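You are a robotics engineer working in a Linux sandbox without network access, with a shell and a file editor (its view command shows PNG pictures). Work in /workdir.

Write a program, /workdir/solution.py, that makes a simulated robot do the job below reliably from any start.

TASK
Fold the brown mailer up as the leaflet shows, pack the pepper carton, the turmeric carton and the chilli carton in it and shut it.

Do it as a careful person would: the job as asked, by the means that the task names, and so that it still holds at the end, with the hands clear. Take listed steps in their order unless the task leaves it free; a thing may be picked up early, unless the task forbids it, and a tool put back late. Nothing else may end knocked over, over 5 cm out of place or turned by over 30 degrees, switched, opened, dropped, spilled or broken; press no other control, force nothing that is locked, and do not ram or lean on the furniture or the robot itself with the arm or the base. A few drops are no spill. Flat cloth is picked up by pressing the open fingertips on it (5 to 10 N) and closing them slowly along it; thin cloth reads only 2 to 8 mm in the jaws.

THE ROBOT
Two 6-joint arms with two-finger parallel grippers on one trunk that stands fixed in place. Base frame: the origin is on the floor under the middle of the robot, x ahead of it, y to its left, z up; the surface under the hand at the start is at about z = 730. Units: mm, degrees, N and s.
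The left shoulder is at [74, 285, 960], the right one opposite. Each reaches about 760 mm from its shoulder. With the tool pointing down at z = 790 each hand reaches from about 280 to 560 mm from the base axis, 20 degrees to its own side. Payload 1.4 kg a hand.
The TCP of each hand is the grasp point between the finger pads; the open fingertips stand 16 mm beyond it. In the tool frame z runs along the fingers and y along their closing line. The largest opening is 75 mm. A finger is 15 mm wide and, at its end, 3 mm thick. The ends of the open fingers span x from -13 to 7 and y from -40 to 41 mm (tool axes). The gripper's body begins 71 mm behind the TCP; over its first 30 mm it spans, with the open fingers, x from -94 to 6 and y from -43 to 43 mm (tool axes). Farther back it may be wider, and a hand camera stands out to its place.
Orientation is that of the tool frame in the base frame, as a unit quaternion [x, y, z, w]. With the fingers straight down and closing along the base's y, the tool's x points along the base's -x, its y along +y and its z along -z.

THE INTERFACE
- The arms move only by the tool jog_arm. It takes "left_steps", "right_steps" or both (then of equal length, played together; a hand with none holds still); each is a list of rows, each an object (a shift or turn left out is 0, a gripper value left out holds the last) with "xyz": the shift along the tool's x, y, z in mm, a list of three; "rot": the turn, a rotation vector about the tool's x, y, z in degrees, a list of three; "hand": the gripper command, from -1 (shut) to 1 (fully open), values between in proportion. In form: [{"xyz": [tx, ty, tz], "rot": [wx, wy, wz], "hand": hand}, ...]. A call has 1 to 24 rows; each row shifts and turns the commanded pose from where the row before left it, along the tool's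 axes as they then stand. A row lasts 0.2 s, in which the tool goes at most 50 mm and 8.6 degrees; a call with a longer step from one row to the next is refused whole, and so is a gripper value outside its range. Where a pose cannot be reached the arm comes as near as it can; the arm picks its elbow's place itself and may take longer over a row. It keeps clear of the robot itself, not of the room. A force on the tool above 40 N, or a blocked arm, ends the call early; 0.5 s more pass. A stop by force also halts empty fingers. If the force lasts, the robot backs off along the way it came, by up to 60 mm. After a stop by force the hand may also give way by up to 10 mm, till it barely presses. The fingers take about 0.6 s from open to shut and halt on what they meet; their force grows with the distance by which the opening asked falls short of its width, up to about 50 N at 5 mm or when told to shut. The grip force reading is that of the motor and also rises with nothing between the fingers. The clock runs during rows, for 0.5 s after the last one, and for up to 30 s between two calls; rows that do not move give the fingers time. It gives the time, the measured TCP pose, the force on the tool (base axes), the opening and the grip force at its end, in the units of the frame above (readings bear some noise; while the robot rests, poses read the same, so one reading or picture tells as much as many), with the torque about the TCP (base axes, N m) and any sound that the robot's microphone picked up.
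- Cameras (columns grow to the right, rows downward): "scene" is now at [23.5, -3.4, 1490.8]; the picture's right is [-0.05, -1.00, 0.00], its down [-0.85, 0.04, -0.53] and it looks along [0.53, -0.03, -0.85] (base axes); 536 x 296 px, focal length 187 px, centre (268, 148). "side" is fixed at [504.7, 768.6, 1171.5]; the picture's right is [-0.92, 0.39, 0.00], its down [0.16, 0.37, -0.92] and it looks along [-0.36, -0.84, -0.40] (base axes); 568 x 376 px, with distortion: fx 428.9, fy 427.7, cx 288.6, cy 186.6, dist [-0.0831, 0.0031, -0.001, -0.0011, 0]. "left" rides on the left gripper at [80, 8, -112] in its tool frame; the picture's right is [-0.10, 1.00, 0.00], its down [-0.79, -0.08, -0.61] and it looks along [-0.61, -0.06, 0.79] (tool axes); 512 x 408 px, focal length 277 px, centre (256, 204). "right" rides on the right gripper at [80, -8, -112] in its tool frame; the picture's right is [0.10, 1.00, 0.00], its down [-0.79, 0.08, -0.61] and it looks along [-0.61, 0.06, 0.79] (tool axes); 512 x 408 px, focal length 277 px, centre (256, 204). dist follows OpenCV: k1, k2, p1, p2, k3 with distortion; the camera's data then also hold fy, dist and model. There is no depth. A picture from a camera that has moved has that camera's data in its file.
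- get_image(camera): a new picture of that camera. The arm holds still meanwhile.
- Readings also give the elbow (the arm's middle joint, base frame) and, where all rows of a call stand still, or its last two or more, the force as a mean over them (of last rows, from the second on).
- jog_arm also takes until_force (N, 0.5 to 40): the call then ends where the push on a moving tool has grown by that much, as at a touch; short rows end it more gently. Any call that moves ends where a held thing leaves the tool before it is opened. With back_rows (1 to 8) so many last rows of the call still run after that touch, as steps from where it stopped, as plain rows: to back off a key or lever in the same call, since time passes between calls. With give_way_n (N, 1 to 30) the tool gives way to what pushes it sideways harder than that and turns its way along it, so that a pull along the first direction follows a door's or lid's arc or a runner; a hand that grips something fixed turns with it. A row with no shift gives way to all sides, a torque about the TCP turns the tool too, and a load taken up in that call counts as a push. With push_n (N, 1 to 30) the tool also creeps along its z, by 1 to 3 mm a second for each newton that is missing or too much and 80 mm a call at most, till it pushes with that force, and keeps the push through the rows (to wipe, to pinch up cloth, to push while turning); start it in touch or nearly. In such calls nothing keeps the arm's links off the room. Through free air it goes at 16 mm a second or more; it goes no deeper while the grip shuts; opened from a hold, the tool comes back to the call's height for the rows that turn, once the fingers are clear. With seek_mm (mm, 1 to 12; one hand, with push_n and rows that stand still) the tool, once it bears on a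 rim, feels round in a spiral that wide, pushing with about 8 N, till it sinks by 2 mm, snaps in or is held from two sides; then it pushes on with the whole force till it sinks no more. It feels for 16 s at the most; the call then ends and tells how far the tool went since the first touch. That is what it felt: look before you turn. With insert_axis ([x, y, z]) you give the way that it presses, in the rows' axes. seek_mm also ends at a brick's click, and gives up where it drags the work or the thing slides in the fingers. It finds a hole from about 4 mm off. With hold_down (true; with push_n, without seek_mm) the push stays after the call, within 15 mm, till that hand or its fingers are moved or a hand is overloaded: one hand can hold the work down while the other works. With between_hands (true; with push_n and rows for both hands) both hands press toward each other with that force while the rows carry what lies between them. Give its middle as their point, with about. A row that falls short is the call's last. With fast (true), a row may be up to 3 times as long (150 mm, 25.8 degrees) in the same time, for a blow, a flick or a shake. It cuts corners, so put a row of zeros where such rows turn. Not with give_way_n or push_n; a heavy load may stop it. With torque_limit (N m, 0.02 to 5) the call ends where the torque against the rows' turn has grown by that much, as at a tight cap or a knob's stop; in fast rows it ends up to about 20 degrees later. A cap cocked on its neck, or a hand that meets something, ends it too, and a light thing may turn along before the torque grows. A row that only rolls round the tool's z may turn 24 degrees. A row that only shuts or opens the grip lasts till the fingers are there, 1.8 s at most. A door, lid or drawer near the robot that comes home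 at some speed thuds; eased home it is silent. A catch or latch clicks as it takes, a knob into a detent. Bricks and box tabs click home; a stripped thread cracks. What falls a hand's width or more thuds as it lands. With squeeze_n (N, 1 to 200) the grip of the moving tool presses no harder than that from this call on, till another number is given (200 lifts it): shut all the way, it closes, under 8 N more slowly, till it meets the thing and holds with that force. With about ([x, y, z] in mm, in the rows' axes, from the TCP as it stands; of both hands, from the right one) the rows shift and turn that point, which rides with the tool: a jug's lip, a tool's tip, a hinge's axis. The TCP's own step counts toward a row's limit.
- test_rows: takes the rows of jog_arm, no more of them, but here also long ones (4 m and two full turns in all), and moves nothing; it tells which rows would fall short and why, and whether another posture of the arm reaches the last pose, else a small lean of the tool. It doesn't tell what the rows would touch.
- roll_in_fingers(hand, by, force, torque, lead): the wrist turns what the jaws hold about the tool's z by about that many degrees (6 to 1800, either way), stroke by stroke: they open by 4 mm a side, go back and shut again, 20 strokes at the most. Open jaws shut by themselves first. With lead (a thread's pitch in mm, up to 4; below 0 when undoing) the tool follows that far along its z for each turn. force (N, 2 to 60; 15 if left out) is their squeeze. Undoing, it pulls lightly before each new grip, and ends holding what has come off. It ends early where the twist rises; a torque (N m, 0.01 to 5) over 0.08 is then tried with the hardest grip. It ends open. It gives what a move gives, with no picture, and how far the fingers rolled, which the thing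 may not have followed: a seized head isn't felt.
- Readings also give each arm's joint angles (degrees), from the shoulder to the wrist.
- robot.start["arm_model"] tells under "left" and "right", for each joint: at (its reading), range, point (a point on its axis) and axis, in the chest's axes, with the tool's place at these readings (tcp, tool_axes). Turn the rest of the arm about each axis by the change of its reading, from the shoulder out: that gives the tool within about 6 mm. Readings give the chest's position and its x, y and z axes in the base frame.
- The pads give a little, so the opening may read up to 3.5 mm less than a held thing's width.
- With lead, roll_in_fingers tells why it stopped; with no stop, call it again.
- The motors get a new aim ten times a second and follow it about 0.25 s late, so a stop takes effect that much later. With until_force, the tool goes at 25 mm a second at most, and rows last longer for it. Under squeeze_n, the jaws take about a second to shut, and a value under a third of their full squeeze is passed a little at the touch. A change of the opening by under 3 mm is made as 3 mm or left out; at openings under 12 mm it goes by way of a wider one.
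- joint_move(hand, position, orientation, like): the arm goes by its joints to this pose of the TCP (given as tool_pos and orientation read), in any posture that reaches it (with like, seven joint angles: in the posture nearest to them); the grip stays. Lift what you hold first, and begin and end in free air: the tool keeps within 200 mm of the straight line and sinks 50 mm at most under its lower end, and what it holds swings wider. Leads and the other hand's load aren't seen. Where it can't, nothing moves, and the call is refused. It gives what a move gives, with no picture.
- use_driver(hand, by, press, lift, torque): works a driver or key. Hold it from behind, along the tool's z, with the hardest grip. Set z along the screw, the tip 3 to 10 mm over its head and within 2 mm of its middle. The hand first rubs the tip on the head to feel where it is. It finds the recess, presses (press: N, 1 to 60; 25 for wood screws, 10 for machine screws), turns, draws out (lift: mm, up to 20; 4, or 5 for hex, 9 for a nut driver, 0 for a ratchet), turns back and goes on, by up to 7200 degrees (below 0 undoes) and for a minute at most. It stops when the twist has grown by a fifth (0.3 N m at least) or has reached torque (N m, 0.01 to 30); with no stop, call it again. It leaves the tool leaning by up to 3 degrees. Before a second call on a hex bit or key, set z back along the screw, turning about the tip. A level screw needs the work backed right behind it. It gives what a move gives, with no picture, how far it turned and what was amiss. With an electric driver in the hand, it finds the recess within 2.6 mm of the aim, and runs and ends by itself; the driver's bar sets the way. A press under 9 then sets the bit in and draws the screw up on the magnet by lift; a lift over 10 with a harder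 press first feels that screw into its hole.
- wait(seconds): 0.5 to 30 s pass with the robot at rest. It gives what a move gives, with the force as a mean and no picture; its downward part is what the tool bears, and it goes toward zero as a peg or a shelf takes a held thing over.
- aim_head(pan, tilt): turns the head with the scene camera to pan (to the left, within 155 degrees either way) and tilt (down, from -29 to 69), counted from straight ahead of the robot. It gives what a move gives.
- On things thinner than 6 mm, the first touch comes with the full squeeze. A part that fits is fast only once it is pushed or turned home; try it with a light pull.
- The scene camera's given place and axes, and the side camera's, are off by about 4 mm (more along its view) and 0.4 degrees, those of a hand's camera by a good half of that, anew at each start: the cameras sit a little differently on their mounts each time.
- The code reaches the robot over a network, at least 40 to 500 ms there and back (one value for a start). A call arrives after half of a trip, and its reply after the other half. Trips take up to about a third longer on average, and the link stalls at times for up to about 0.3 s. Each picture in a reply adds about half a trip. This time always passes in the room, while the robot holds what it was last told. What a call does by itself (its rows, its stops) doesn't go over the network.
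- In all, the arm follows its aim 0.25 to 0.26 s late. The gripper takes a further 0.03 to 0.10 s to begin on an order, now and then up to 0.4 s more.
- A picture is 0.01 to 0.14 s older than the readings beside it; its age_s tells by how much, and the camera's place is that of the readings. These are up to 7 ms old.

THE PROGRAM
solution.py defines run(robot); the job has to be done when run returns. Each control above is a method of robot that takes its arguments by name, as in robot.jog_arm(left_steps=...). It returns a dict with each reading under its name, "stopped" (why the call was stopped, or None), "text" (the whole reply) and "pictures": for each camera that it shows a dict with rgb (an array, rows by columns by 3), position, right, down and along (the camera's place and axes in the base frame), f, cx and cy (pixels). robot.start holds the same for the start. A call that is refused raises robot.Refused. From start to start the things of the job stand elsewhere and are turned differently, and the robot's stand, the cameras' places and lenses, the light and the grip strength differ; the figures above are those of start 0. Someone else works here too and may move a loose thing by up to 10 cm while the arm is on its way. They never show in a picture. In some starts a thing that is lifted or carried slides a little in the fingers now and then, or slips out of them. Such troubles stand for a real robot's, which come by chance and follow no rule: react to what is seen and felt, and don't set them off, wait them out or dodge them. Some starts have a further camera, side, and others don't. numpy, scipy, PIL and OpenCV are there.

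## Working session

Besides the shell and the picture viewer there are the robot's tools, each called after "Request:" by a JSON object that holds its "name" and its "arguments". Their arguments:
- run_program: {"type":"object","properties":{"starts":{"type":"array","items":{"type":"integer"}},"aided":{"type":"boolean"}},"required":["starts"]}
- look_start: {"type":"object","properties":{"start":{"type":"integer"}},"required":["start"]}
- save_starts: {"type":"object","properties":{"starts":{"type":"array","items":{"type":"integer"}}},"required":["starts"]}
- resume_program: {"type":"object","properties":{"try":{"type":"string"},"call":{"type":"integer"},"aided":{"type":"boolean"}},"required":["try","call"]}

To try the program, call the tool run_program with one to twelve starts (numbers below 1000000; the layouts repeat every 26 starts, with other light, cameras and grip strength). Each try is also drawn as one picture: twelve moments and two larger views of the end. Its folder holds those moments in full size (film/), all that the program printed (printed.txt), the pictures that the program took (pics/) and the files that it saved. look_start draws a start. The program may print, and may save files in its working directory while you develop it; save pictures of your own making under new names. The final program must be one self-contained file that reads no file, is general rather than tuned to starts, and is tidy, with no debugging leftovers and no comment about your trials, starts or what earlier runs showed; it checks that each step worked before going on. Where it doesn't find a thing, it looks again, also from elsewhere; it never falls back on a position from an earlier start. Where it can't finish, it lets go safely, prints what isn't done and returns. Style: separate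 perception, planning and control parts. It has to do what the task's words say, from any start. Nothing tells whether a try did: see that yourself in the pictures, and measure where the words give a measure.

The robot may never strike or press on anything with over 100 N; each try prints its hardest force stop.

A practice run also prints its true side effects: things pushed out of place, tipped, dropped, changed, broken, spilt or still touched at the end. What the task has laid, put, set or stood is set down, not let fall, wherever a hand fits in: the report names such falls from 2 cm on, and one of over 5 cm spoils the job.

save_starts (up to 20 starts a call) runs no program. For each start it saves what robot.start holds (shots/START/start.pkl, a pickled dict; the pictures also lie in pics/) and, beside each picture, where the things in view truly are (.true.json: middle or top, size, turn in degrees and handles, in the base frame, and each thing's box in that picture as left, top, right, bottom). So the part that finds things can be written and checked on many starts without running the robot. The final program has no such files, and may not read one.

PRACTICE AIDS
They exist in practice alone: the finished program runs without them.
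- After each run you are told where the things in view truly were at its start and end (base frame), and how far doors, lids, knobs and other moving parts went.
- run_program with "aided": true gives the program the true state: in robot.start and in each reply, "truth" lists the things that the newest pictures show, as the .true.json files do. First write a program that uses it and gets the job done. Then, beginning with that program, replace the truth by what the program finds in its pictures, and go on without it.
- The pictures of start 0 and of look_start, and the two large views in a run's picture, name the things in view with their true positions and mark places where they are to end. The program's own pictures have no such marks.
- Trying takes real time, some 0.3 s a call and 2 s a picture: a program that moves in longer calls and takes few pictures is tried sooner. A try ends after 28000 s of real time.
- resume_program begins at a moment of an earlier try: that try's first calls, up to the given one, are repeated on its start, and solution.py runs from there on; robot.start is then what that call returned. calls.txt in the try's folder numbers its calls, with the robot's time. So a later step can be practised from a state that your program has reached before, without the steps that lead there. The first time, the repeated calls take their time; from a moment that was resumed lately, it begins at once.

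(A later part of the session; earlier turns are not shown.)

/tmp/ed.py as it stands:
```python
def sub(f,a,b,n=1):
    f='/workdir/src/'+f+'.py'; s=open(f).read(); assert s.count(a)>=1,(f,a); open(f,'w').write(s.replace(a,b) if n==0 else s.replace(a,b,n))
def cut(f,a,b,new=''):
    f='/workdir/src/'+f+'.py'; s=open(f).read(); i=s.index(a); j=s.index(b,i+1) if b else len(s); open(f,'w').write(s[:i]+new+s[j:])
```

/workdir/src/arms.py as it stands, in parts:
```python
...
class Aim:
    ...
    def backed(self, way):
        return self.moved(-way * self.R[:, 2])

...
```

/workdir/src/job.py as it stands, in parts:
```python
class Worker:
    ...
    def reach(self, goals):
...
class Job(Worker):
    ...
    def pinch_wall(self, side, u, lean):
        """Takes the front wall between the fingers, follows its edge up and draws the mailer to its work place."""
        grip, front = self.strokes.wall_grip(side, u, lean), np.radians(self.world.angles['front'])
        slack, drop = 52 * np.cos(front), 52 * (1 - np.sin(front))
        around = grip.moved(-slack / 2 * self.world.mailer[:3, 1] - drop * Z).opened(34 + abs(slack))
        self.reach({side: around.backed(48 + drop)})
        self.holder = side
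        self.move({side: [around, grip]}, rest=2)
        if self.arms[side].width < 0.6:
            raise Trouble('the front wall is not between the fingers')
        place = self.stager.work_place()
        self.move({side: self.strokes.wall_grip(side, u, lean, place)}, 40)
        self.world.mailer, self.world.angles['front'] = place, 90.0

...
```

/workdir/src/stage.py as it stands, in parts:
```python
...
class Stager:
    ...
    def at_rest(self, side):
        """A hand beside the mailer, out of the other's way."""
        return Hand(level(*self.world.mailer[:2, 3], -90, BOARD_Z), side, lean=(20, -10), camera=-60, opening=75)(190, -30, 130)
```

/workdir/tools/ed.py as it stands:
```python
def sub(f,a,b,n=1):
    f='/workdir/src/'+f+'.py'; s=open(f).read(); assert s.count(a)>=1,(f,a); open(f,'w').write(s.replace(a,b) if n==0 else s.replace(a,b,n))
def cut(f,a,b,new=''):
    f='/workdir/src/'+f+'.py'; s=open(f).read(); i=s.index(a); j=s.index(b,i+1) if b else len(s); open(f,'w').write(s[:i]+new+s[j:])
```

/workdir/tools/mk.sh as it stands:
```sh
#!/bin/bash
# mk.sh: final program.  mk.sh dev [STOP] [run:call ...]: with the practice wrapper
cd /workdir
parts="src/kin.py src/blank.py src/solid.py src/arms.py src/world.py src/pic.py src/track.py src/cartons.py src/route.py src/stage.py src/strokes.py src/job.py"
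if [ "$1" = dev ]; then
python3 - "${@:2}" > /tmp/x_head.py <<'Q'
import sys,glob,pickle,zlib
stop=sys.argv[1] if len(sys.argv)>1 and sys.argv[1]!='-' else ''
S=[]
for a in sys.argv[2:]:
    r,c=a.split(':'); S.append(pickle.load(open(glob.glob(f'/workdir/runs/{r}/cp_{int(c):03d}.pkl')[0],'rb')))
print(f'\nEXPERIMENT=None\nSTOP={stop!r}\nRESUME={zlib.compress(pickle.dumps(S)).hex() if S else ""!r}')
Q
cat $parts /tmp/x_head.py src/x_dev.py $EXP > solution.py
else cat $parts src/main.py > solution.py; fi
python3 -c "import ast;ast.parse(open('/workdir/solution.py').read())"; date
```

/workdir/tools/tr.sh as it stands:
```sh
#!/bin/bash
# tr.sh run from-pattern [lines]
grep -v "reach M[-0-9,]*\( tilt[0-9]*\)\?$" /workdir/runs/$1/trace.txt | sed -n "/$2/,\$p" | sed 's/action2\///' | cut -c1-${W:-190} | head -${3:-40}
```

```bash
cd /workdir/tools && python3 - <<'E'
from ed import *
sub('job',"""        self.reach({side: around.backed(48 + drop)})
""","""        try:
            self.reach({side: around.backed(48 + drop)})
        except NoWay:
            self.reach({side: around.backed(48 + drop), -side: self.stager.at_rest(-side)})
""")
E
cd /workdir && cat tools/mock.py && tools/mk.sh dev && time START=1,6,10,13 python3 tools/mock.py 2>&1 | grep -v '^==' | tail -40
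```

```text
# kinematic mock: plays solution.py (dev build) with perfect perception, reports clearances after each move
import sys,os,copy,pickle,json,glob,time,traceback
sys.path.insert(0,'/workdir/tools')
import numpy as np, geo
from dev import tile
G={'__name__':'sol'}; exec(compile(open('/workdir/solution.py').read(),'solution.py','exec'),G); globals().update({k:v for k,v in G.items() if not k.startswith('__')})
NAMES=[f'f{i}' for i in range(6) for s in 'ab']+['body','motor','cam','rod','j5','l4','j4','fore']
BOARDS={1:(449,53),2:(520,-18),4:(520,-18),11:(484,-14),15:(414,18),19:(449,-18)}
LEVEL=int(os.environ.get('ALL',0))
class Mock:
    class Refused(Exception): pass
    def __init__(s,n=1):
        s.start=pickle.load(open(f'/workdir/shots/{n}/start.pkl','rb')); s.num=n
        T={}
        for f in glob.glob(f'/workdir/shots/{n}/pics/*.true.json'):
            for t in json.load(open(f))['things']: T[t['name']]=t
        s.things=T
        s.T={h:pose(Rot.from_quat(s.start[h+'_orientation']).as_matrix(),s.start[h+'_tool_pos']) for h in ('left','right')}
        s.w={h:75 for h in s.T}; s.t=0; s.n=0; s.worst={}; s.ims=[]; s.tags=[]
    def attach(s,job):
        s.job=job; w=job.world; tr=job.eyes.tracker; P=lambda t,z: level(*t['centre'][:2],t['yaw'],z)
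        def blank(scene):
            b=s.things.get('sample parcel work board'); w.board=P(b,740) if b else level(*BOARDS[s.num],-45,740)
            if w.mailer is None:
                w.mailer=P(s.things['brown mailer'],741)
                for c in ('pepper','turmeric','chilli'): w.cartons[c]=P(s.things[c+' carton'],748.5)
            return True
        def update(pictures,far=False):
            s.t+=1
            for p in pictures:
                if p.arm: tr.fits[p.arm.side]+=1
            return True
        def picture(side=None,carton=None):
            if carton is not None: s.held=1
            s.t+=.5; return type('P',(),{'arm':job.arms.get(side)})
        job.eyes.find_blank=job.eyes.find_mailer=blank; tr.update=update; job.eyes.picture=picture
        def fc(p,names=('pepper','turmeric','chilli'),doubt=0):
            if doubt:
                for k,n in enumerate(names):
                    if n not in w.cartons: w.cartons[n]=w.mailer@pose(p=[job.stager.SLOTS[k][1],6,9])
            return {n:1 for n in names if n in w.cartons}
        job.eyes.find_cartons=fc
        play,stroke=job.driver.play,job.stroke
        def play2(*a):
            play(*a)
            st=[f.name for f in traceback.extract_stack() if f.name not in ('play2','move','ensure','<lambda>','stroke','stroke2','action2')]
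            s.tag='/'.join(st[-2:]); s.pending and s.mark(s.tag)
        def stroke2(side,keys,speed=60.,rest=0):
            s.pending=False
            for k,key in enumerate(keys):
                stroke(side,[key],speed); s.t-=.9*(k>0); s.mark(f'{s.tag}.{k}')
            s.pending=True
        s.pending=True; job.driver.play=play2; job.stroke=stroke2; job.say=lambda t,m=True: print('   ',t)
        G['print']=lambda *a,**k: None if str(a[0]).startswith('==') and not LEVEL else print(*a,**k)
        job.driver.sounds=lambda:'click'
    def low(s,k,v,info):
        if k not in s.worst or v<s.worst[k][0]: s.worst[k]=(v,info)
    def check(s):
        S={}
        for a in s.job.arms.values():
            q=a.kin.ik(s.T[a.name]); S[a.name]=so=a.solids(q,s.w[a.name]); p,r=so.beads()
            room=np.minimum(q-a.kin.limits[:,0],a.kin.limits[:,1]-q); room[2]-=20
            s.low(a.name[0]+'m',room.min(),f'j{room.argmin()+1}')
            s.low(a.name[0]+'plat',(TRUNK.distances(p)-r).min(),'')
            s.low(a.name[0]+'floor',(s.job.world.headroom(p)-r)[so.owner>=10].min(),'')
        p,r=S['left'].beads(); d=S['right'].distances(p)-r; s.low('arms',d.min(),NAMES[d.min(1).argmin()]); s.S=S
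    def mark(s,tag):
        s.check(); w=s.job.world; fr=panel_frames(w.angles); out=''
        for h,so in s.S.items():
            hits=[]
            for n,p in [] if w.mailer is None else [(n,apply(w.mailer@fr[n],p)) for n,p in PANEL_POINTS.items()]+[(n,apply(T,CARTON_TOP)) for n,T in w.cartons.items()]:
                P=p[p[:,2]>745]
                if len(P):
                    d=so.distances(P).min(1)
                    if d.min()<5: hits.append(f'{n}:{NAMES[d.argmin()]}:{d.min():.0f}')
            if hits: out+=f' {h[0]}[{" ".join(hits)}]'
        lim={'m':4,'plat':9,'floor':-1,'arms':18}
        bad=' '.join(f'{k}={v[0]:.0f}{v[1]}' for k,v in s.worst.items() if v[0]<lim[k if k=='arms' else k[1:]])
        rep=bad==getattr(s,'bad',''); s.bad=bad
        if (bad and not rep) or (out and LEVEL) or LEVEL>1: print(f'{s.t:4.0f}s {tag:14s}',out if LEVEL else '','  !!'+bad if bad else '')
        s.worst={}
        if any(a in tag for a in sys.argv[1:]):
            hands={a.name:(a.pose_at(a.kin.ik(s.T[a.name])),s.w[a.name]) for a in s.job.arms.values()}
            for eye in json.loads(os.environ.get('EYES','[[60,-520,330],[520,160,300]]')):
                s.ims.append(geo.scene(w.mailer,w.angles,hands,eye,tag,620,size=(480,400)))
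    def reply(s):
        s.n+=1
        r=dict(time=s.t,stopped=None,text='')
        for h in s.T:
            r[h+'_tool_pos']=s.T[h][:3,3].tolist(); r[h+'_orientation']=Rot.from_matrix(s.T[h][:3,:3]).as_quat().tolist()
            r[h+'_contact_force']=[0,0,4.]; r[h+'_gripper_width']=38.2 if abs(s.w[h]-30)<.1 and any(f.name in ('take_carton','pack') for f in traceback.extract_stack()) else max(s.w[h],1.2)
        return r
    def jog_arm(s,left_steps=None,right_steps=None,**k):
        S={h:v for h,v in (('left',left_steps),('right',right_steps)) if v}
        for i in range(len(next(iter(S.values())))):
            for h,v in S.items():
                assert np.linalg.norm(v[i]['xyz'])<=50 and np.linalg.norm(v[i]['rot'])<=8.6
                s.T[h]=s.T[h]@pose(from_rotvec(v[i].get('rot',[0,0,0])),v[i].get('xyz',[0,0,0]))
                if 'hand' in v[i]: s.w[h]=(v[i]['hand']+1)*37.5
            s.t+=.2; s.check()
        s.t+=.9
        return s.reply()
    def wait(s,seconds): s.t+=seconds; return s.reply()
    def aim_head(s,**k): return s.reply()
os.chdir('/tmp')
for n in os.environ.get('START','1').split(','):
    m=Mock(int(n)); t0=time.time(); print('######## start',n)
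    G['run'](m); print('cpu',round(time.time()-t0))
    if m.ims: tile(m.ims,4,'m')
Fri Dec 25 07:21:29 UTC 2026
######## start 1
 101s pinch_wall/reach    !!arms=5f5
 104s lift_lid/pinch_wall    !!arms=-15f5
 105s lift_lid/pinch_wall    !!arms=-10f5
 106s go_to_view/reach    !!arms=-13f5
 108s go_to_view/reach    !!arms=-8f4
 450s go_to_view/reach    !!lm=1j6
ALL DONE 494.9999999999871
cpu 29
######## start 6
 103s pinch_wall/reach    !!arms=12f5
 106s lift_lid/pinch_wall    !!arms=-6f5
 107s lift_lid/pinch_wall    !!arms=-15f4
 108s go_to_view/reach    !!arms=-7f5
 112s go_to_view/reach    !!arms=7body
 369s take_carton/reach    !!rm=3j3
 374s work/pack         !!rm=3j3
 445s take_lid/reach    !!lm=3j4
ALL DONE 516.399999999987
cpu 27
######## start 10
ALL DONE 513.6999999999865
cpu 35
######## start 13
ALL DONE 513.0999999999864
cpu 32
real	2m4.226s
user	2m4.004s
sys	0m0.185s
```

```bash
cd /workdir/tools && python3 - <<'E'
from ed import *
sub('job',"""        try:
            self.reach({side: around.backed(48 + drop)})
        except NoWay:
            self.reach({side: around.backed(48 + drop), -side: self.stager.at_rest(-side)})
""","""        self.reach({side: around.backed(48 + drop), -side: self.stager.at_rest(-side)})
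""")
E
cd /workdir && tools/mk.sh dev && (START=1,7 python3 tools/mock.py 2>&1 | grep -v '^==' > /tmp/m1 & START=6,14 python3 tools/mock.py 2>&1 | grep -v '^==' > /tmp/m2; wait; cat /tmp/m1 /tmp/m2)
```

```text
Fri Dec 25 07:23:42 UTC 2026
######## start 1
 452s go_to_view/reach    !!lm=1j6
ALL DONE 496.799999999987
cpu 30
######## start 7
ALL DONE 514.0999999999867
cpu 35
######## start 6
 110s go_to_view/reach    !!arms=7body
 371s take_carton/reach    !!rm=3j3
 376s work/pack         !!rm=3j3
 446s take_lid/reach    !!lm=3j4
ALL DONE 517.9999999999874
cpu 36
######## start 14
ALL DONE 502.7999999999868
cpu 30
```

Request:
{"name": "run_program", "arguments": {"starts": [1,7,6,14], "aided": true}}

```text
start 1: the program ran to its end; ended at 714 s after 317 calls; force stops 0; side effects: none; picture: runs/039_start1/film.png
truly, at the start (base frame, mm): brown mailer middle [401.0, 5.0, 741.0], turned -45.0 degrees; pepper carton middle [256.0, 248.0, 748.0], turned -132.0 degrees; brown mailer inside top [404.0, 8.0, 742.0], turned -45.0 degrees; turmeric carton middle [552.0, -187.0, 748.0], turned -11.0 degrees; chilli carton middle [677.0, -146.0, 748.0], turned -64.0 degrees; brown mailer front wall middle [350.0, -46.0, 741.0], turned to 0.0 degrees (shut 90.0, open 0.0); brown mailer right front ear middle [424.0, -117.0, 741.0], turned to -0.0 degrees (shut 90.0, open 0.0); brown mailer left inner wall middle [282.0, 124.0, 741.0], turned to -0.0 degrees (shut 90.0, open 0.0); brown mailer left wall top middle [302.0, 104.0, 741.0], turned to -0.0 degrees (shut 90.0, open 0.0); brown mailer left outer wall middle [322.0, 84.0, 741.0], turned to 0.0 degrees (shut 90.0, open 0.0); brown mailer left back ear middle [378.0, 128.0, 741.0],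 turned to 0.0 degrees (shut 90.0, open 0.0); brown mailer left front ear middle [278.0, 28.0, 741.0], turned to -0.0 degrees (shut 90.0, open 0.0); brown mailer left lid wing middle [434.0, 175.0, 741.0], turned to 0.0 degrees (shut 90.0, open 0.0); brown mailer right outer wall middle [480.0, -74.0, 741.0], turned to 0.0 degrees (shut 90.0, open 0.0); brown mailer right wall top middle [500.0, -94.0, 741.0], turned to -0.0 degrees (shut 90.0, open 0.0); brown mailer back wall middle [452.0, 56.0, 741.0], turned to -0.0 degrees (shut 90.0, open 0.0)
truly, at the end (base frame, mm): brown mailer middle [329.0, 24.0, 741.0], turned -118.0 degrees; pepper carton middle [364.0, 73.0, 750.0], turned -118.0 degrees; brown mailer inside top [332.0, 22.0, 742.0], turned -118.0 degrees; turmeric carton middle [346.0, 37.0, 750.0], turned -118.0 degrees; chilli carton middle [323.0, 4.0, 750.0], turned -118.0 degrees; brown mailer right lid wing middle [326.0, -57.0, 829.0], turned to 103.1 degrees (shut 90.0, open 0.0); brown mailer tuck flap middle [347.0, 14.0, 884.0], turned to 54.9 degrees (shut 90.0, open 0.0); brown mailer right wall top middle [290.0, -50.0, 793.0], turned to 82.4 degrees (shut 90.0, open 0.0); brown mailer lid middle [377.0, -1.0, 833.0], turned to 36.7 degrees (shut 90.0, open 0.0); brown mailer right inner wall middle [291.0, -47.0, 768.0], turned to 96.7 degrees (shut 90.0, open 0.0); brown mailer right outer wall middle [288.0, -52.0, 767.0], turned to 89.5 degrees (shut 90.0, open 0.0); brown mailer right back ear middle [322.0, -67.0, 771.0], turned to 89.8 degrees (shut 90.0, open 0.0); brown mailer right front ear middle [266.0, -37.0, 765.0], turned to 89.4 degrees (shut 90.0, open 0.0); brown mailer left wall top middle [368.0, 98.0, 793.0],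 turned to 84.0 degrees (shut 90.0, open 0.0); brown mailer left lid wing middle [402.0, 83.0, 829.0], turned to 63.8 degrees (shut 90.0, open 0.0); brown mailer front wall middle [288.0, 46.0, 767.0], turned to 89.4 degrees (shut 90.0, open 0.0)
truly, parts that move: brown mailer front wall turns from 90 (shut) to 0 (open) degrees: 0 at the start, 0 to 147.2 on the way, 89.4 at the end; brown mailer right front ear turns from 90 (shut) to 0 (open) degrees: -0 at the start, -18.1 to 172 on the way, 89.4 at the end; brown mailer left inner wall turns from 90 (shut) to 0 (open) degrees: -0 at the start, -0 to 106.6 on the way, 95.2 at the end; brown mailer left wall top turns from 90 (shut) to 0 (open) degrees: -0 at the start, -0.9 to 90.1 on the way, 84 at the end; brown mailer left outer wall turns from 90 (shut) to 0 (open) degrees: 0 at the start, -0.4 to 90.5 on the way, 89.5 at the end; brown mailer left back ear turns from 90 (shut) to 0 (open) degrees: 0 at the start, -50.2 to 172 on the way, 89.8 at the end; brown mailer left front ear turns from 90 (shut) to 0 (open) degrees: -0 at the start, -7.2 to 172 on the way, 89.4 at the end; brown mailer left lid wing turns from 90 (shut) to 0 (open) degrees: 0 at the start, -14.2 to 172 on the way, 63.8 at the end
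#0 0s looking for the blank
#11 17s folding the front wall up
#72 124s lifting the lid
#91 169s folding the back wall up
#101 199s folding the ears in
#119 248s folding the ears in
#126 268s folding the ears in
#145 315s rolling the side walls in
#157 345s rolling the side walls in
#177 391s packing the pepper carton
#202 439s packing the turmeric carton
#219 470s packing the chilli carton
#236 503s shutting the lid
#270 586s shutting the lid
While shutting the lid: the right hand does not reach [354. -16. 807.].
#307 699s shutting the lid
While shutting the lid: the left hand does not reach [371. 162. 823.].
CRASH ensure:1726 < ensure:2210 < work:1745 < run:2229 Failure('shutting the lid')

start 7: the program ran to its end; ended at 534 s after 247 calls; force stops 0; side effects: none; picture: runs/039_start7/film.png
truly, at the start (base frame, mm): brown mailer middle [401.0, -66.0, 741.0], turned -45.0 degrees; pepper carton middle [216.0, 96.0, 748.0], turned 106.0 degrees; brown mailer inside top [404.0, -63.0, 742.0], turned -45.0 degrees; turmeric carton middle [538.0, -317.0, 748.0], turned 134.0 degrees; chilli carton middle [593.0, -133.0, 748.0], turned 124.0 degrees; brown mailer left wall top middle [302.0, 34.0, 741.0], turned to -0.0 degrees (shut 90.0, open 0.0); brown mailer left inner wall middle [282.0, 53.0, 741.0], turned to -0.0 degrees (shut 90.0, open 0.0); brown mailer left outer wall middle [322.0, 13.0, 741.0], turned to 0.0 degrees (shut 90.0, open 0.0); brown mailer left front ear middle [278.0, -42.0, 741.0], turned to -0.0 degrees (shut 90.0, open 0.0); brown mailer left back ear middle [378.0, 57.0, 741.0], turned to 0.0 degrees (shut 90.0, open 0.0); brown mailer right front ear middle [424.0, -188.0, 741.0], turned to -0.0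 degrees (shut 90.0, open 0.0); brown mailer front wall middle [350.0, -116.0, 741.0], turned to 0.0 degrees (shut 90.0, open 0.0); brown mailer left lid wing middle [434.0, 104.0, 741.0], turned to 0.0 degrees (shut 90.0, open 0.0); brown mailer back wall middle [452.0, -15.0, 741.0], turned to -0.0 degrees (shut 90.0, open 0.0); sample parcel work board middle [449.0, -18.0, 735.0], turned -45.0 degrees; brown mailer right outer wall middle [480.0, -145.0, 741.0], turned to 0.0 degrees (shut 90.0, open 0.0)
truly, at the end (base frame, mm): brown mailer middle [371.0, -3.0, 741.0], turned -91.0 degrees; pepper carton middle [377.0, 47.0, 750.0], turned 89.0 degrees; brown mailer inside top [375.0, -3.0, 742.0], turned -91.0 degrees; turmeric carton middle [375.0, 3.0, 750.0], turned 88.0 degrees; chilli carton middle [372.0, -51.0, 750.0], turned 88.0 degrees; brown mailer tuck flap middle [364.0, -3.0, 865.0], turned to 57.2 degrees (shut 90.0, open 0.0); brown mailer left lid wing middle [397.0, 73.0, 818.0], turned to 93.3 degrees (shut 90.0, open 0.0); brown mailer right lid wing middle [394.0, -76.0, 818.0], turned to 103.3 degrees (shut 90.0, open 0.0); brown mailer left wall top middle [373.0, 81.0, 793.0], turned to 85.1 degrees (shut 90.0, open 0.0); brown mailer right wall top middle [370.0, -87.0, 793.0], turned to 84.8 degrees (shut 90.0, open 0.0); brown mailer lid middle [411.0, -4.0, 827.0], turned to 53.3 degrees (shut 90.0, open 0.0); brown mailer left front ear middle [347.0, 81.0, 765.0], turned to 89.3 degrees (shut 90.0, open 0.0); brown mailer right front ear middle [343.0, -86.0, 765.0], turned to 89.3 degrees (shut 90.0, open 0.0); brown mailer left inner wall middle [373.0, 78.0, 768.0], turned to 94.1 degrees (shut 90.0, open 0.0); brown mailer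 right inner wall middle [370.0, -84.0, 768.0], turned to 94.4 degrees (shut 90.0, open 0.0); brown mailer right outer wall middle [369.0, -89.0, 767.0], turned to 89.4 degrees (shut 90.0, open 0.0)
truly, parts that move: brown mailer left wall top turns from 90 (shut) to 0 (open) degrees: -0 at the start, -1 to 91.1 on the way, 85.1 at the end; brown mailer left inner wall turns from 90 (shut) to 0 (open) degrees: -0 at the start, -0 to 100.7 on the way, 94.1 at the end; brown mailer left outer wall turns from 90 (shut) to 0 (open) degrees: 0 at the start, -0.1 to 90.5 on the way, 89.4 at the end; brown mailer left front ear turns from 90 (shut) to 0 (open) degrees: -0 at the start, -6 to 172 on the way, 89.3 at the end; brown mailer left back ear turns from 90 (shut) to 0 (open) degrees: 0 at the start, -41.9 to 172 on the way, 89.2 at the end; brown mailer right front ear turns from 90 (shut) to 0 (open) degrees: -0 at the start, -16.7 to 172 on the way, 89.3 at the end; brown mailer front wall turns from 90 (shut) to 0 (open) degrees: 0 at the start, 0 to 146.7 on the way, 89.3 at the end; brown mailer left lid wing turns from 90 (shut) to 0 (open) degrees: 0 at the start, -7.8 to 172 on the way, 93.3 at the end
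#0 0s looking for the blank
#11 17s folding the front wall up
#63 113s lifting the lid
#82 158s folding the back wall up
#92 188s folding the ears in
#110 235s folding the ears in
#129 282s rolling the side walls in
#141 310s rolling the side walls in
#162 356s packing the pepper carton
#179 391s packing the turmeric carton
#196 422s packing the chilli carton
#213 454s shutting the lid
ALL DONE 533.3

start 6: the program ran to its end; ended at 208 s after 124 calls; force stops 0; side effects: none; picture: runs/039_start6/film.png
truly, at the start (base frame, mm): brown mailer middle [472.0, 5.0, 741.0], turned -45.0 degrees; pepper carton middle [269.0, 75.0, 748.0], turned -117.0 degrees; brown mailer inside top [474.0, 8.0, 742.0], turned -45.0 degrees; turmeric carton middle [670.0, -270.0, 748.0], turned 139.0 degrees; chilli carton middle [755.0, -199.0, 748.0], turned -151.0 degrees; brown mailer left front ear middle [349.0, 28.0, 741.0], turned to -0.0 degrees (shut 90.0, open 0.0); brown mailer left wall top middle [372.0, 104.0, 741.0], turned to -0.0 degrees (shut 90.0, open 0.0); brown mailer left inner wall middle [353.0, 124.0, 741.0], turned to -0.0 degrees (shut 90.0, open 0.0); brown mailer left outer wall middle [392.0, 84.0, 741.0], turned to 0.0 degrees (shut 90.0, open 0.0); brown mailer left back ear middle [448.0, 127.0, 741.0], turned to 0.0 degrees (shut 90.0, open 0.0); brown mailer front wall middle [421.0, -46.0, 741.0], turned to 0.0 degrees (shut 90.0, open 0.0); brown mailer right front ear middle [495.0, -118.0, 741.0], turned to -0.0 degrees (shut 90.0, open 0.0); brown mailer back wall middle [523.0, 56.0, 741.0], turned to -0.0 degrees (shut 90.0, open 0.0); sample parcel work board middle [520.0, 53.0, 735.0], turned -45.0 degrees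; brown mailer left lid wing middle [505.0, 175.0, 741.0], turned to 0.0 degrees (shut 90.0, open 0.0); brown mailer right outer wall middle [551.0, -74.0, 741.0], turned to 0.0 degrees (shut 90.0, open 0.0)
truly, at the end (base frame, mm): brown mailer middle [400.0, 38.0, 741.0], turned -91.0 degrees; pepper carton middle [260.0, 167.0, 748.0], turned -102.0 degrees; brown mailer inside top [404.0, 38.0, 742.0], turned -91.0 degrees; turmeric carton middle [670.0, -270.0, 748.0], turned 138.0 degrees; chilli carton middle [755.0, -199.0, 748.0], turned -151.0 degrees; brown mailer left front ear middle [348.0, 142.0, 764.0], turned to -3.4 degrees (shut 90.0, open 0.0); brown mailer right front ear middle [345.0, -64.0, 764.0], turned to -3.4 degrees (shut 90.0, open 0.0); brown mailer right outer wall middle [398.0, -74.0, 741.0], turned to 0.2 degrees (shut 90.0, open 0.0); brown mailer left outer wall middle [402.0, 150.0, 741.0], turned to 0.2 degrees (shut 90.0, open 0.0); brown mailer right wall top middle [397.0, -102.0, 741.0], turned to 0.0 degrees (shut 90.0, open 0.0); brown mailer left wall top middle [403.0, 178.0, 741.0], turned to 0.7 degrees (shut 90.0, open 0.0); brown mailer left inner wall middle [403.0, 206.0, 742.0], turned to -0.0 degrees (shut 90.0, open 0.0); brown mailer right inner wall middle [397.0, -130.0, 741.0], turned to -0.0 degrees (shut 90.0, open 0.0); brown mailer front wall middle [347.0, 39.0, 766.0], turned to 74.3 degrees (shut 90.0, open 0.0); brown mailer right back ear middle [468.0, -66.0, 741.0], turned to 0.1 degrees (shut 90.0, open 0.0); brown mailer left back ear middle [472.0, 140.0, 741.0], turned to 0.2 degrees (shut 90.0, open 0.0)
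truly, parts that move: brown mailer left front ear turns from 90 (shut) to 0 (open) degrees: -0 at the start, -3.4 to 0.1 on the way, -3.4 at the end; brown mailer left wall top turns from 90 (shut) to 0 (open) degrees: -0 at the start, -0 to 0.7 on the way, 0.7 at the end; brown mailer left inner wall turns from 90 (shut) to 0 (open) degrees: -0 at the start, -0 to -0 on the way, -0 at the end; brown mailer left outer wall turns from 90 (shut) to 0 (open) degrees: 0 at the start, -0.1 to 0.3 on the way, 0.2 at the end; brown mailer left back ear turns from 90 (shut) to 0 (open) degrees: 0 at the start, -0.1 to 0.2 on the way, 0.2 at the end; brown mailer front wall turns from 90 (shut) to 0 (open) degrees: 0 at the start, 0 to 145.4 on the way, 74.3 at the end; brown mailer right front ear turns from 90 (shut) to 0 (open) degrees: -0 at the start, -13.5 to 0.1 on the way, -3.4 at the end; brown mailer back wall turns from 90 (shut) to 0 (open) degrees: -0 at the start, -0 to 0.3 on the way, 0 at the end
#0 0s looking for the blank
#11 16s folding the front wall up
#85 137s lifting the lid
While lifting the lid: right hand out of reach, approached as far as the arm can.
#98 161s lifting the lid
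While lifting the lid: right hand out of reach, approached as far as the arm can.
#111 184s lifting the lid
While lifting the lid: right hand out of reach, approached as far as the arm can.
CRASH ensure:1726 < ensure:2210 < work:1737 < run:2229 Failure('lifting the lid')

start 14: the program ran to its end; ended at 725 s after 395 calls; force stops 0; side effects: none; picture: runs/039_start14/film.png
truly, at the start (base frame, mm): brown mailer middle [432.0, -94.0, 741.0], turned -18.0 degrees; pepper carton middle [230.0, 196.0, 748.0], turned 140.0 degrees; brown mailer inside top [433.0, -90.0, 742.0], turned -18.0 degrees; turmeric carton middle [706.0, -233.0, 748.0], turned 90.0 degrees; chilli carton middle [591.0, -336.0, 748.0], turned 142.0 degrees; brown mailer left inner wall middle [272.0, -43.0, 741.0], turned to -0.0 degrees (shut 90.0, open 0.0); brown mailer left wall top middle [298.0, -51.0, 741.0], turned to -0.0 degrees (shut 90.0, open 0.0); brown mailer left back ear middle [355.0, 4.0, 741.0], turned to 0.0 degrees (shut 90.0, open 0.0); brown mailer left outer wall middle [325.0, -60.0, 741.0], turned to 0.0 degrees (shut 90.0, open 0.0); brown mailer left lid wing middle [383.0, 72.0, 741.0], turned to 0.0 degrees (shut 90.0, open 0.0); brown mailer front wall middle [410.0, -162.0, 741.0], turned to 0.0 degrees (shut 90.0, open 0.0); brown mailer left front ear middle [312.0, -130.0, 741.0], turned to -0.0 degrees (shut 90.0, open 0.0); brown mailer right front ear middle [509.0, -192.0, 741.0], turned to -0.0 degrees (shut 90.0, open 0.0); sample parcel work board middle [438.0, -10.0, 735.0], turned -45.0 degrees; brown mailer back wall middle [454.0, -25.0, 741.0], turned to -0.0 degrees (shut 90.0, open 0.0); brown mailer lid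 middle [475.0, 42.0, 741.0], turned to -0.0 degrees (shut 90.0, open 0.0)
truly, at the end (base frame, mm): brown mailer middle [410.0, 76.0, 741.0], turned -82.0 degrees; pepper carton middle [416.0, 137.0, 750.0], turned 98.0 degrees; brown mailer inside top [414.0, 77.0, 742.0], turned -82.0 degrees; turmeric carton middle [416.0, 65.0, 750.0], turned 95.0 degrees; chilli carton middle [578.0, -333.0, 748.0], turned 150.0 degrees; brown mailer left wall top middle [399.0, 159.0, 793.0], turned to 87.4 degrees (shut 90.0, open 0.0); brown mailer right wall top middle [422.0, -7.0, 793.0], turned to 87.4 degrees (shut 90.0, open 0.0); brown mailer left lid wing middle [476.0, 183.0, 833.0], turned to -0.9 degrees (shut 90.0, open 0.0); brown mailer right lid wing middle [486.0, -2.0, 837.0], turned to 57.5 degrees (shut 90.0, open 0.0); brown mailer left front ear middle [372.0, 156.0, 765.0], turned to 89.4 degrees (shut 90.0, open 0.0); brown mailer right front ear middle [395.0, -10.0, 765.0], turned to 89.4 degrees (shut 90.0, open 0.0); brown mailer left outer wall middle [398.0, 162.0, 767.0], turned to 89.4 degrees (shut 90.0, open 0.0); brown mailer left inner wall middle [399.0, 157.0, 768.0], turned to 91.8 degrees (shut 90.0, open 0.0); brown mailer right inner wall middle [421.0, -4.0, 768.0], turned to 91.8 degrees (shut 90.0, open 0.0); brown mailer right outer wall middle [422.0, -9.0, 767.0], turned to 89.4 degrees (shut 90.0, open 0.0); brown mailer left back ear middle [436.0, 164.0, 771.0], turned to 89.6 degrees (shut 90.0, open 0.0)
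truly, parts that move: brown mailer left inner wall turns from 90 (shut) to 0 (open) degrees: -0 at the start, -0 to 106.5 on the way, 91.8 at the end; brown mailer left wall top turns from 90 (shut) to 0 (open) degrees: -0 at the start, -1 to 90.1 on the way, 87.4 at the end; brown mailer left back ear turns from 90 (shut) to 0 (open) degrees: 0 at the start, -50.1 to 172 on the way, 89.6 at the end; brown mailer left outer wall turns from 90 (shut) to 0 (open) degrees: 0 at the start, -0.1 to 90.5 on the way, 89.4 at the end; brown mailer left lid wing turns from 90 (shut) to 0 (open) degrees: 0 at the start, -13.4 to 0.3 on the way, -0.9 at the end; brown mailer front wall turns from 90 (shut) to 0 (open) degrees: 0 at the start, 0 to 147.8 on the way, 89.5 at the end; brown mailer left front ear turns from 90 (shut) to 0 (open) degrees: -0 at the start, -8.2 to 172 on the way, 89.4 at the end; brown mailer right front ear turns from 90 (shut) to 0 (open) degrees: -0 at the start, -19 to 172 on the way, 89.4 at the end
#0 0s looking for the blank
#11 16s folding the front wall up
#76 116s lifting the lid
#95 158s folding the back wall up
#105 188s folding the ears in
#123 230s folding the ears in
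#142 274s rolling the side walls in
#155 303s rolling the side walls in
#175 344s packing the pepper carton
#200 388s packing the turmeric carton
#227 434s packing the chilli carton
While packing the chilli carton: right hand out of reach, approached as far as the arm can.
#263 501s packing the chilli carton
While packing the chilli carton: no free way (38 mm short).
#293 557s packing the chilli carton
While packing the chilli carton: the carton does not go down.
#327 613s packing the chilli carton
While packing the chilli carton: the carton does not go down.
#361 669s packing the chilli carton
While packing the chilli carton: the carton does not go down.
CRASH ensure:1726 < ensure:2210 < work:1744 < run:2229 Failure('packing the chilli carton')
```

```bash
cd /workdir && W=210 tools/tr.sh 039_start7 'packing the pepper' 90
```

```text
#162 356s == packing the pepper carton
#165 368s cartons pepper ~1 at[308. 299.] d[ 2.9 -2.7  0.5]
#167 373s pack/take_carton M375,-22,-87 |l [321 -55   8] F[-0 -0  0] w37
#168 374s pack M375,-22,-87 |l [322 -55  79] F[-2 -2 -2] w37
#170 377s look32 l 0.88 0.1s dM[ 4.3  1.3 -1.1]
#172 381s pack/lower_carton M375,-22,-87 |l [43  3 16] F[ 1 -0  1] w37
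#173 383s pack M375,-22,-87 |l [47  3 15] F[ 3 -1  2] w37
#174 384s pack M375,-22,-87 |l [46  3 15] F[ 3 -2  1] w44
#175 386s withdraw/shift M375,-22,-87 |l [ 35 -34  70] F[ 0  0 -2] w44
#179 391s look33 rl 0.88 0.3s dM[ 3.9  1.6 -0.8]
#179 391s cartons pepper ~1 at[381.  27.] d[5.  0.4 0. ] BOX[-48.6   8.6   0.  750. ] chilli ~2 at[ 626. -179.] d[ 1.9 -6.7 -2.5]
#179 391s == packing the turmeric carton
#182 398s cartons turmeric ~1 at[ 538. -317.] d[ 0.2 -7.9 -0.5]
#184 404s pack/take_carton M375,-22,-87 |r [306 148  11] F[-1 -3  1] w36
#185 405s pack M375,-22,-87 |r [306 146  80] F[-0  0 -1] w36
#187 410s look34 r 0.84 0.1s dM[ 2.1  1.2 -1.3]
#189 414s pack/lower_carton M375,-22,-87 |r [ 3  1 14] F[-0  1  1] w36
#190 416s pack M375,-22,-87 |r [-7  2 12] F[ 2 -2  0] w36
#191 417s pack M375,-18,-88 |r [-4  2 12] F[-1  1 -0] w44
#192 418s withdraw/shift M375,-18,-88 |r [ -5 -36  70] F[-1  0 -1] w44
#196 422s look35 rl 0.87 0.2s dM[ 3.4  1.6 -0.2]
#196 422s cartons pepper ~1 at[381.  32.] d[5.3 3.2 1. ] BOX[-49.8   7.7   0.  750. ] turmeric ~1 at[380. -16.] d[ 5.5 -6.9 -3. ] BOX[ -1.8   5.1   1.  750. ] chilli ~2 at[ 626. -179.] d[ 1.9 -5.8 -2.5]
#196 422s == packing the chilli carton
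#199 431s cartons chilli ~1 at[ 626. -179.] d[ 5.  -8.  -0.2]
#201 435s pack/take_carton M375,-18,-88 |r [173 246  12] F[ 0 -4  1] w37
#202 437s pack M375,-18,-88 |r [173 245  79] F[ 1  0 -2] w37
#204 442s look36 r 0.84 0.1s dM[ 2.7  2.1 -0.8]
#206 446s pack/lower_carton M375,-18,-88 |r [44  2 17] F[ 1 -1  2] w37
#207 447s pack M375,-18,-88 |r [44  2 14] F[-1  1  4] w37
#208 448s pack M375,-13,-89 |r [43  1 13] F[-2  1 -1] w44
#209 450s withdraw/shift M375,-13,-89 |r [ 35 -35  70] F[-1  1 -2] w44
#213 454s look37 rl 0.89 0.2s dM[ 3.   1.8 -0.4]
#213 454s cartons pepper ~3 at[382.  37.] d[ 9.4 10.  -1. ] BOX[-49.9   7.9   0.  750. ] turmeric ~1 at[381.  -8.] d[ 4.9 -7.4 -4. ] BOX[ -4.9   6.1   0.  750. ] chilli ~1 at[380. -60.] d[ 4.3 -7.4 -2.5] BOX[ 4
#213 454s == shutting the lid
#215 464s shut_lid/take_lid M375,-13,-89 lid=10 |l [60 73 75] F[0 3 0] w1
#216 466s take_lid/tilt_lid M370,-21,-89 lid=26 |l [60 64 77] F[-0  2  1] w1
#220 470s look38 rr 0.85 1.1s dM[ 2.8  1.4 -0.6] lid=25:+1
#222 476s shut_lid/fold_wing M370,-21,-89 wingR=99 |r [75 34 92] F[ 2  4 -2] w54
#223 479s shut_lid/fold_wing M371,-20,-89 wingR=172 |r [55 36 81] F[ 1 -4  6] w4
#224 482s shut_lid/release_lid M370,-18,-90 tilt1 |l [131  46 100] F[ 1  1 -1] w56
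#228 490s look39 ll 0.85 0.6s dM[ 4.7  2.3 -0.8] wingR=172:+3
#230 496s shut_lid/fold_wing M371,-18,-91 wingL=88 |l [79 36 91] F[ 2  2 -2] w57
#231 499s shut_lid/fold_wing M374,-18,-91 wingL=172 |l [58 37 81] F[ 0 -2  4] w4
#232 502s shut_lid/release_lid M373,-18,-91 wingL=93 |l [131  46 101] F[-2 -3  0] w56
#233 504s shut_lid/tilt_lid M375,-18,-92 tilt2 lid=50 |r [55 50 79] F[ 1 -0  4] w4
#237 510s look40 ll 0.83 1.6s dM[ 4.7  2.4 -0.5] wingL=93:-0 lid=51:-1
#239 518s shut_lid M376,-20,-92 tilt2 lid=54 tuck=112 |l [ 16   8 105] F[ 2 -4  3] w44
#240 519s shut_lid M379,-20,-92 tilt1 tuck=103 |l [ 14  -3 105] F[ 1 -0  1] w36
#241 522s shut_lid/release_lid M381,-21,-93 lid=53 wingR=103 |r [128  25  88] F[-2  1 -3] w56
#242 524s shut_lid M385,-23,-93 lid=92 tuck=100 |l [ 12 -15  53] F[ 1 -1  4] w36
#243 528s shut_lid M387,-25,-93 innerL=92 tuck=78 |l [ 12 -31  64] F[ 4 -3 27] w50
#244 530s withdraw/shift M371,-3,-91 topL=85 innerL=94 innerR=94 topR=85 lid=53 tuck=57 |l [ 62  18 152] F[-1  2 -0] w50
#247 533s look41 rl 0.86 2.6s dM[ 3.5  2.  -0.7] back?=67:+58 lid=53:+57 wingR=103:-5 tuck=57:+2
```

```bash
cd /workdir && ls runs/039_start7 runs/039_start7/film | head -50; W=230 tools/tr.sh 039_start1 'shutting the lid' 32; grep -n "cartons" runs/039_start1/trace.txt | tail -1 | cut -c1-400;  grep -n "cartons" runs/039_start7/trace.txt | tail -1 | cut -c1-400
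```

```text
runs/039_start7:
calls.txt
cp_000.pkl
cp_011.pkl
cp_063.pkl
cp_082.pkl
cp_092.pkl
cp_110.pkl
cp_129.pkl
cp_141.pkl
cp_162.pkl
cp_179.pkl
cp_196.pkl
cp_213.pkl
film
film.png
log.pkl
pics
printed.txt
solution.py
trace.txt

runs/039_start7/film:
00_0s.png
01_25s.png
02_52s.png
03_76s.png
04_104s.png
05_134s.png
06_165s.png
07_212s.png
08_275s.png
09_342s.png
10_431s.png
11_534s.png
#236 503s == shutting the lid
#238 515s shut_lid/take_lid M381,21,-84 tilt1 wingL=-4 lid=11 |l [59 71 78] F[2 4 0] w1
#239 516s take_lid/tilt_lid M380,3,-90 tilt1 lid=25 |l [59 62 80] F[0 2 1] w1
#243 521s look41 rr 0.81 1.2s dM[ 0.7 -1.3  0.3] wingL=-3:-7 lid=25:+1
#245 528s shut_lid/fold_wing M380,3,-90 tilt1 wingR=91 |r [79 35 91] F[-0  2 -0] w56
#246 531s shut_lid/fold_wing M381,4,-90 tilt1 lid=27 wingR=172 |r [58 35 79] F[ 1 -2  4] w4
#247 534s shut_lid/release_lid M381,5,-91 wingL=-10 |l [131  45 101] F[-1 -2  0] w56
#251 540s look42 ll 0.86 0.8s dM[ 1.6 -0.9  0.4] wingR=172:+0
#253 548s shut_lid/fold_wing M381,6,-92 wingL=87 |l [80 33 89] F[ 1  4 -1] w54
#254 551s shut_lid/fold_wing M384,5,-91 wingL=172 |l [57 35 81] F[ 2 -0  7] w4
#255 554s shut_lid/release_lid M383,5,-91 wingL=93 |l [130  43 101] F[-1 -3  1] w56
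#256 555s shut_lid/tilt_lid M388,6,-92 tilt1 lid=50 |r [57 51 77] F[-0  2  1] w4
#260 562s look43 ll 0.82 2.1s dM[2.5 0.  0.3] wingL=93:-1 lid=50:-0
#262 570s shut_lid M388,5,-92 tilt1 lid=53 tuck=114 |l [ 14   5 104] F[0 0 3] w44
#263 571s shut_lid M389,5,-93 tilt1 tuck=106 |l [ 13  -4 105] F[0 0 0] w36
#264 574s shut_lid/release_lid M389,2,-95 lid=51 wingR=103 |r [131  25  88] F[-1 -0 -1] w56
#265 577s shut_lid M395,1,-95 lid=92 tuck=102 |l [ 11 -16  53] F[-0 -0  4] w36
#266 580s shut_lid M395,0,-95 innerL=92 tuck=78 |l [ 11 -32  63] F[ 5 -4 27] w50
#267 582s withdraw/shift M380,23,-93 fearR=89 innerL=94 topL=85 topR=85 lid=53 innerR=94 tuck=59 |l [ 62  17 152] F[-0  0 -2] w50
#268 586s go_to_view/reach M380,23,-93 fearL=89
#270 586s look44 rl 0.73 2.9s dM[ 2.1 -1.  -0.5] back?=67:+57 lid=53:-47 wingR=103:-6 tuck=59:+65
#270 586s == shutting the lid
#272 598s shut_lid/take_lid M388,-6,-91 back=69 |l [59 -3 66] F[ 1 -0  2] w0
#273 600s take_lid/tilt_lid M388,-6,-91 wingL=104 lid=51 |l [60 15 72] F[ 1 -2  2] w0
#277 605s look45 rr 0.68 1.0s dM[ 1.  -1.9 -0. ] wingL=104:-12 back=69:+56 lid=51:-46 wingR=103:-7 tuck=59:+65
#279 612s shut_lid/fold_wing M388,-6,-91 topR=82 innerR=97 |r [ 79 -35  61] F[2 0 2] w57
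#280 615s shut_lid/fold_wing M390,-4,-91 wingL=107 |r [ 60 -25  47] F[ 0 -1  2] w0
#281 619s shut_lid/release_lid M379,75,-79 wingL=110 |l [132 -32  74] F[-0 -0  4] w56
#282 624s go_to_view/reach M412,81,-87 wingL=93 lid=40 tuck=56
#284 627s go_to_view/reach M419,84,-92 tuck=59
#285 627s look46 ll 0.40 REJECTED 0.8s
#285 627s look47 ll 0.66 FAR 5.4s dM[ 2.8 -9.1  4.8] topL=84:+4 lid=40:-34 innerR=97:-4 wingR=103:+69~9 tuck=59:+67
235:#236 503s cartons pepper ~1 at[385.  74.] d[2.1 4.6 3.5] BOX[-51.5   7.5  -1.  750. ] turmeric ~1 at[390.  26.] d[ 2.1 -5.2 -2. ] BOX[ -3.3   8.3   3.  750. ] chilli ~1 at[392. -26.] d[ 2.4 -6.6 -3. ] BOX[ 48.7   5.8   1.  750. ]
213:#213 454s cartons pepper ~3 at[382.  37.] d[ 9.4 10.  -1. ] BOX[-49.9   7.9   0.  750. ] turmeric ~1 at[381.  -8.] d[ 4.9 -7.4 -4. ] BOX[ -4.9   6.1   0.  750. ] chilli ~1 at[380. -60.] d[ 4.3 -7.4 -2.5] BOX[ 47.1   4.2   0.  750. ]
```

View /workdir/runs/039_start7/film.png

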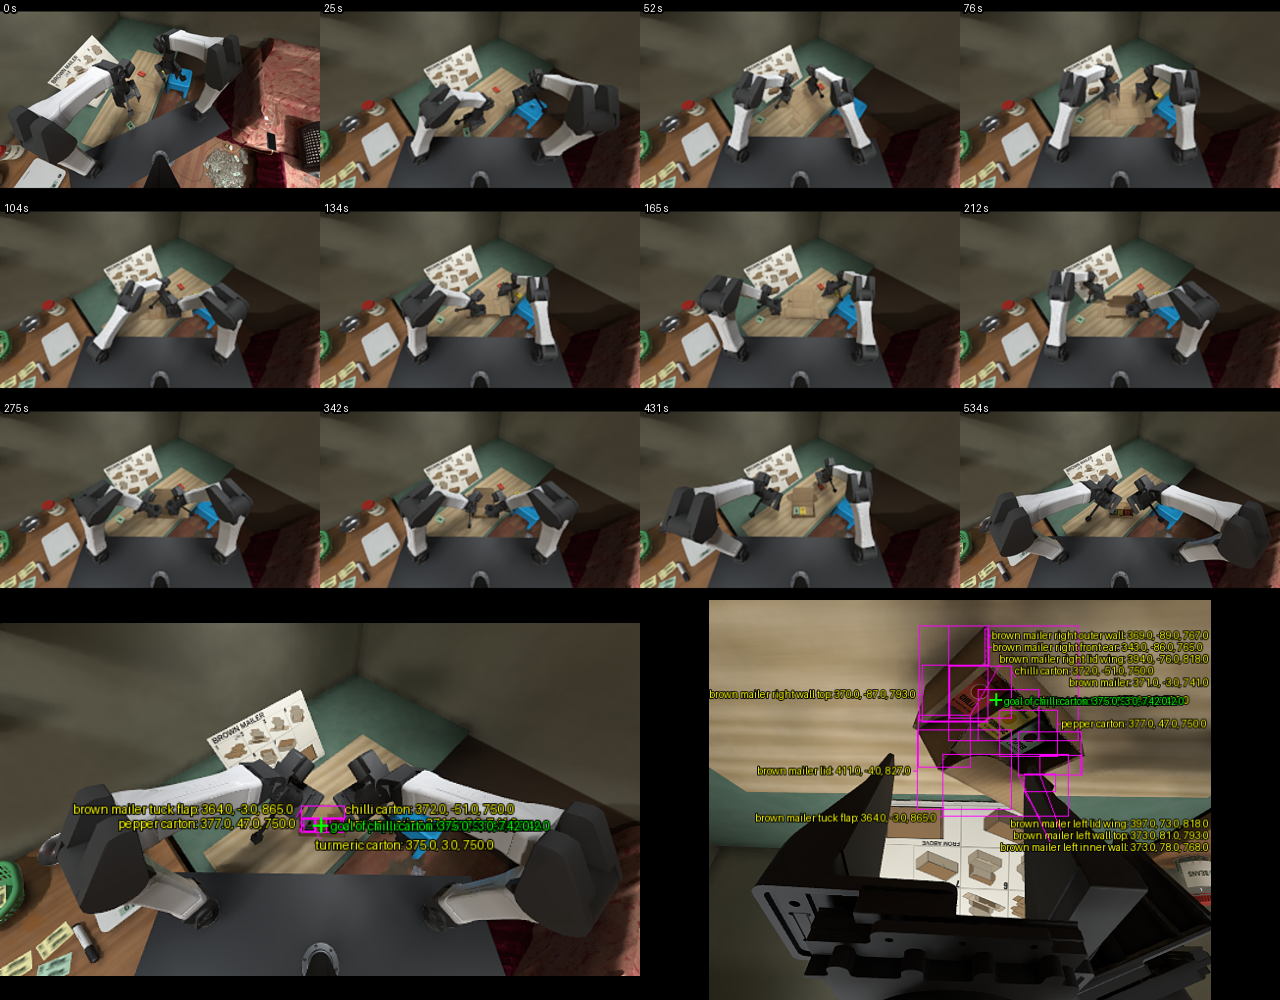

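```bash
cd /workdir && grep -n "def " old/x_ops.py | tail -30; for r in 026 027 028 029 030 031; do echo == $r; tail -6 runs/${r}_start1/printed.txt | cut -c1-260; done
```

```text
43:    def touch(self, side, aim):
49:    def drag(self, centre, yaw):
68:    def fold_front(self):
84:    def pinch(self, side, u, others=None, lean=15):
89:        def grip(roll=0.0, lift=0.0, height=36, opening=0.0):
98:    def fold_back(self):
128:    def hold_wall(self, side, others=None):
140:    def let_go(self, side, aside=0.0):
145:    def ear_keys(self, side, wall):
160:    def fold_ears(self, side):
176:    def roll_keys(self, side):
180:        def key(outer, over, lean, opening=0.0, at=178):
189:    def rolled(self, aim, side, roll):
194:    def roll_side(self, side):
222:    def carton_grip(self, side, name, u):
235:    def free_spot(self, side, name):
246:    def pull_carton(self, side, name, goal):
251:        def finger(point, lean, camera):
270:    def pack(self, side, name, u):
299:    def lid_frame(self, back, slope):
304:    def lid_grip(self, side, back, slope):
307:    def take_lid(self, side):
324:    def fold_wing(self, side):
327:        def key(angle, radius, opening):
351:    def gripping(self, side):
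354:    def release_lid(self, side, back, slope):
362:    def corner(self, side, slope, tuck, opening, lean, push=0.0, radius=33, back=90, inward=0.0):
370:    def close_lid(self, side):
390:        def top(slope, opening, lean, force=0.0):
403:    def rest(self, side):
== 026
tilt in width 8.2 [90.6, 80.9, 99.7, 59.6, 89.3, 89.9, 90.2] None
#10 165s out M378,4,-90 tilt1 topR=70 innerR=110 bearR=89 |r [89.9 -3.9 10.9] F[-10.  -1.   6.]
tilt out width 6.6 [89.6, 70.4, 109.8, 59.6, 89.4, 89.4, 89.2] None
#12 168s open M377,4,-90 front=89 outerR=88 topR=70 innerR=91 |r [83.9 -5.5 11.4] F[ 1.  1. -1.]
open width 29.9 [88.5, 69.5, 90.5, 59.8, 88.9, 89.3, 89.0] None
== checkpoint end 74
== 027
#3 154s s110 M376,8,-89 outerR=90 topR=85 innerR=26 |r [54.8 -8.5 47.1] F[ 3. -2.  2.]
shut width 5.8 [90.0, 73.0, 107.3, 59.4, 89.3, 89.4, 89.4] [0.5 1.1 3.2] 38.1
   SOUND ['heard: click']
tilt12 width 9.9 [90.6, 90.5, 90.1, 59.4, 89.4, 89.9, 90.2] [-2.  -9.5  5.7] 52.1
TROUBLE right hand out of reach, approached as far as the arm can
#8 162s trouble M376,8,-90 fearR=90 topR=92 back=60 innerR=89 bearR=90
== 028
#20 186s   seen M378,-3,-90 tilt3 innerL=107 outerL=90 bearL=89
== checkpoint pepper 80
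pull [[256. 247. 757.]
 [350. 250. 757.]] 13.5 {'lean': (0, 10), 'camera': -90, 'tip': 'the lowest corner of the fingertips', 'opening': 0.0} {'lean': (0, 0), 'camera': -90, 'tip': 'the lowest corner of the fingertips', 'opening': 0.0}
TROUBLE stopped in row 3 (left hand): the force on the tool passed its limit at 60 N (the readings are from after the stop); the commanded pose is now the measured one
#24 196s trouble M196,175,-103 tilt69 front=81 innerL=105 outerL=90 bearL=90 wingL=1 outerR=51 back=69 innerR=63
== 029
#55 254s pulled [ 577. -186.  748.] [  0.   0. -63.] M377,0,-90 
#58 259s took 38.2 M377,0,-90 
#60 265s over 38.2 M377,0,-90 
#62 268s down M377,0,-90  |r [0.7 0.1 7. ] F[ 1. -0.  2.]
chilli [-3.  3.  9.] [0. 0. 0.]
== checkpoint end 125
== 030
#29 323s   seen M382,-1,-91 wingL=108 wingR=108
#30 326s down15 M354,-8,-93 tilt6 wingL=114 back=70 lid=98 wingR=114 |r [ 9.1 -2.1 71.3] F[ 2. -1.  5.]
#32 326s   seen M354,-8,-93 tilt6 wingL=115 wingR=115
#33 329s shut M344,-12,-91 wingL=130 back=71 innerR=99 lid=105 wingR=130 |r [10.6 -8.4 52.2] F[1. 1. 8.]
#38 333s   seen M335,-24,-90 wingL=103 lid=73 wingR=103
== checkpoint done 165
== 031
#61 374s down15 M376,11,-88 front=91 lid=95 tuck=78 |r [15.2 -6.4 67.9] F[-1.  2.  3.]
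#64 377s shut M376,11,-88 wingL=106 lid=97 wingR=106 tuck=78 |r [15.  -9.2 61.1] F[ 5. -4. 26.]
#65 377s   seen M376,11,-88 wingL=107 wingR=107
#66 377s   seen M376,11,-88 wingL=108 wingR=108
#69 381s   seen M374,7,-89 lid=96
== checkpoint done 196
```

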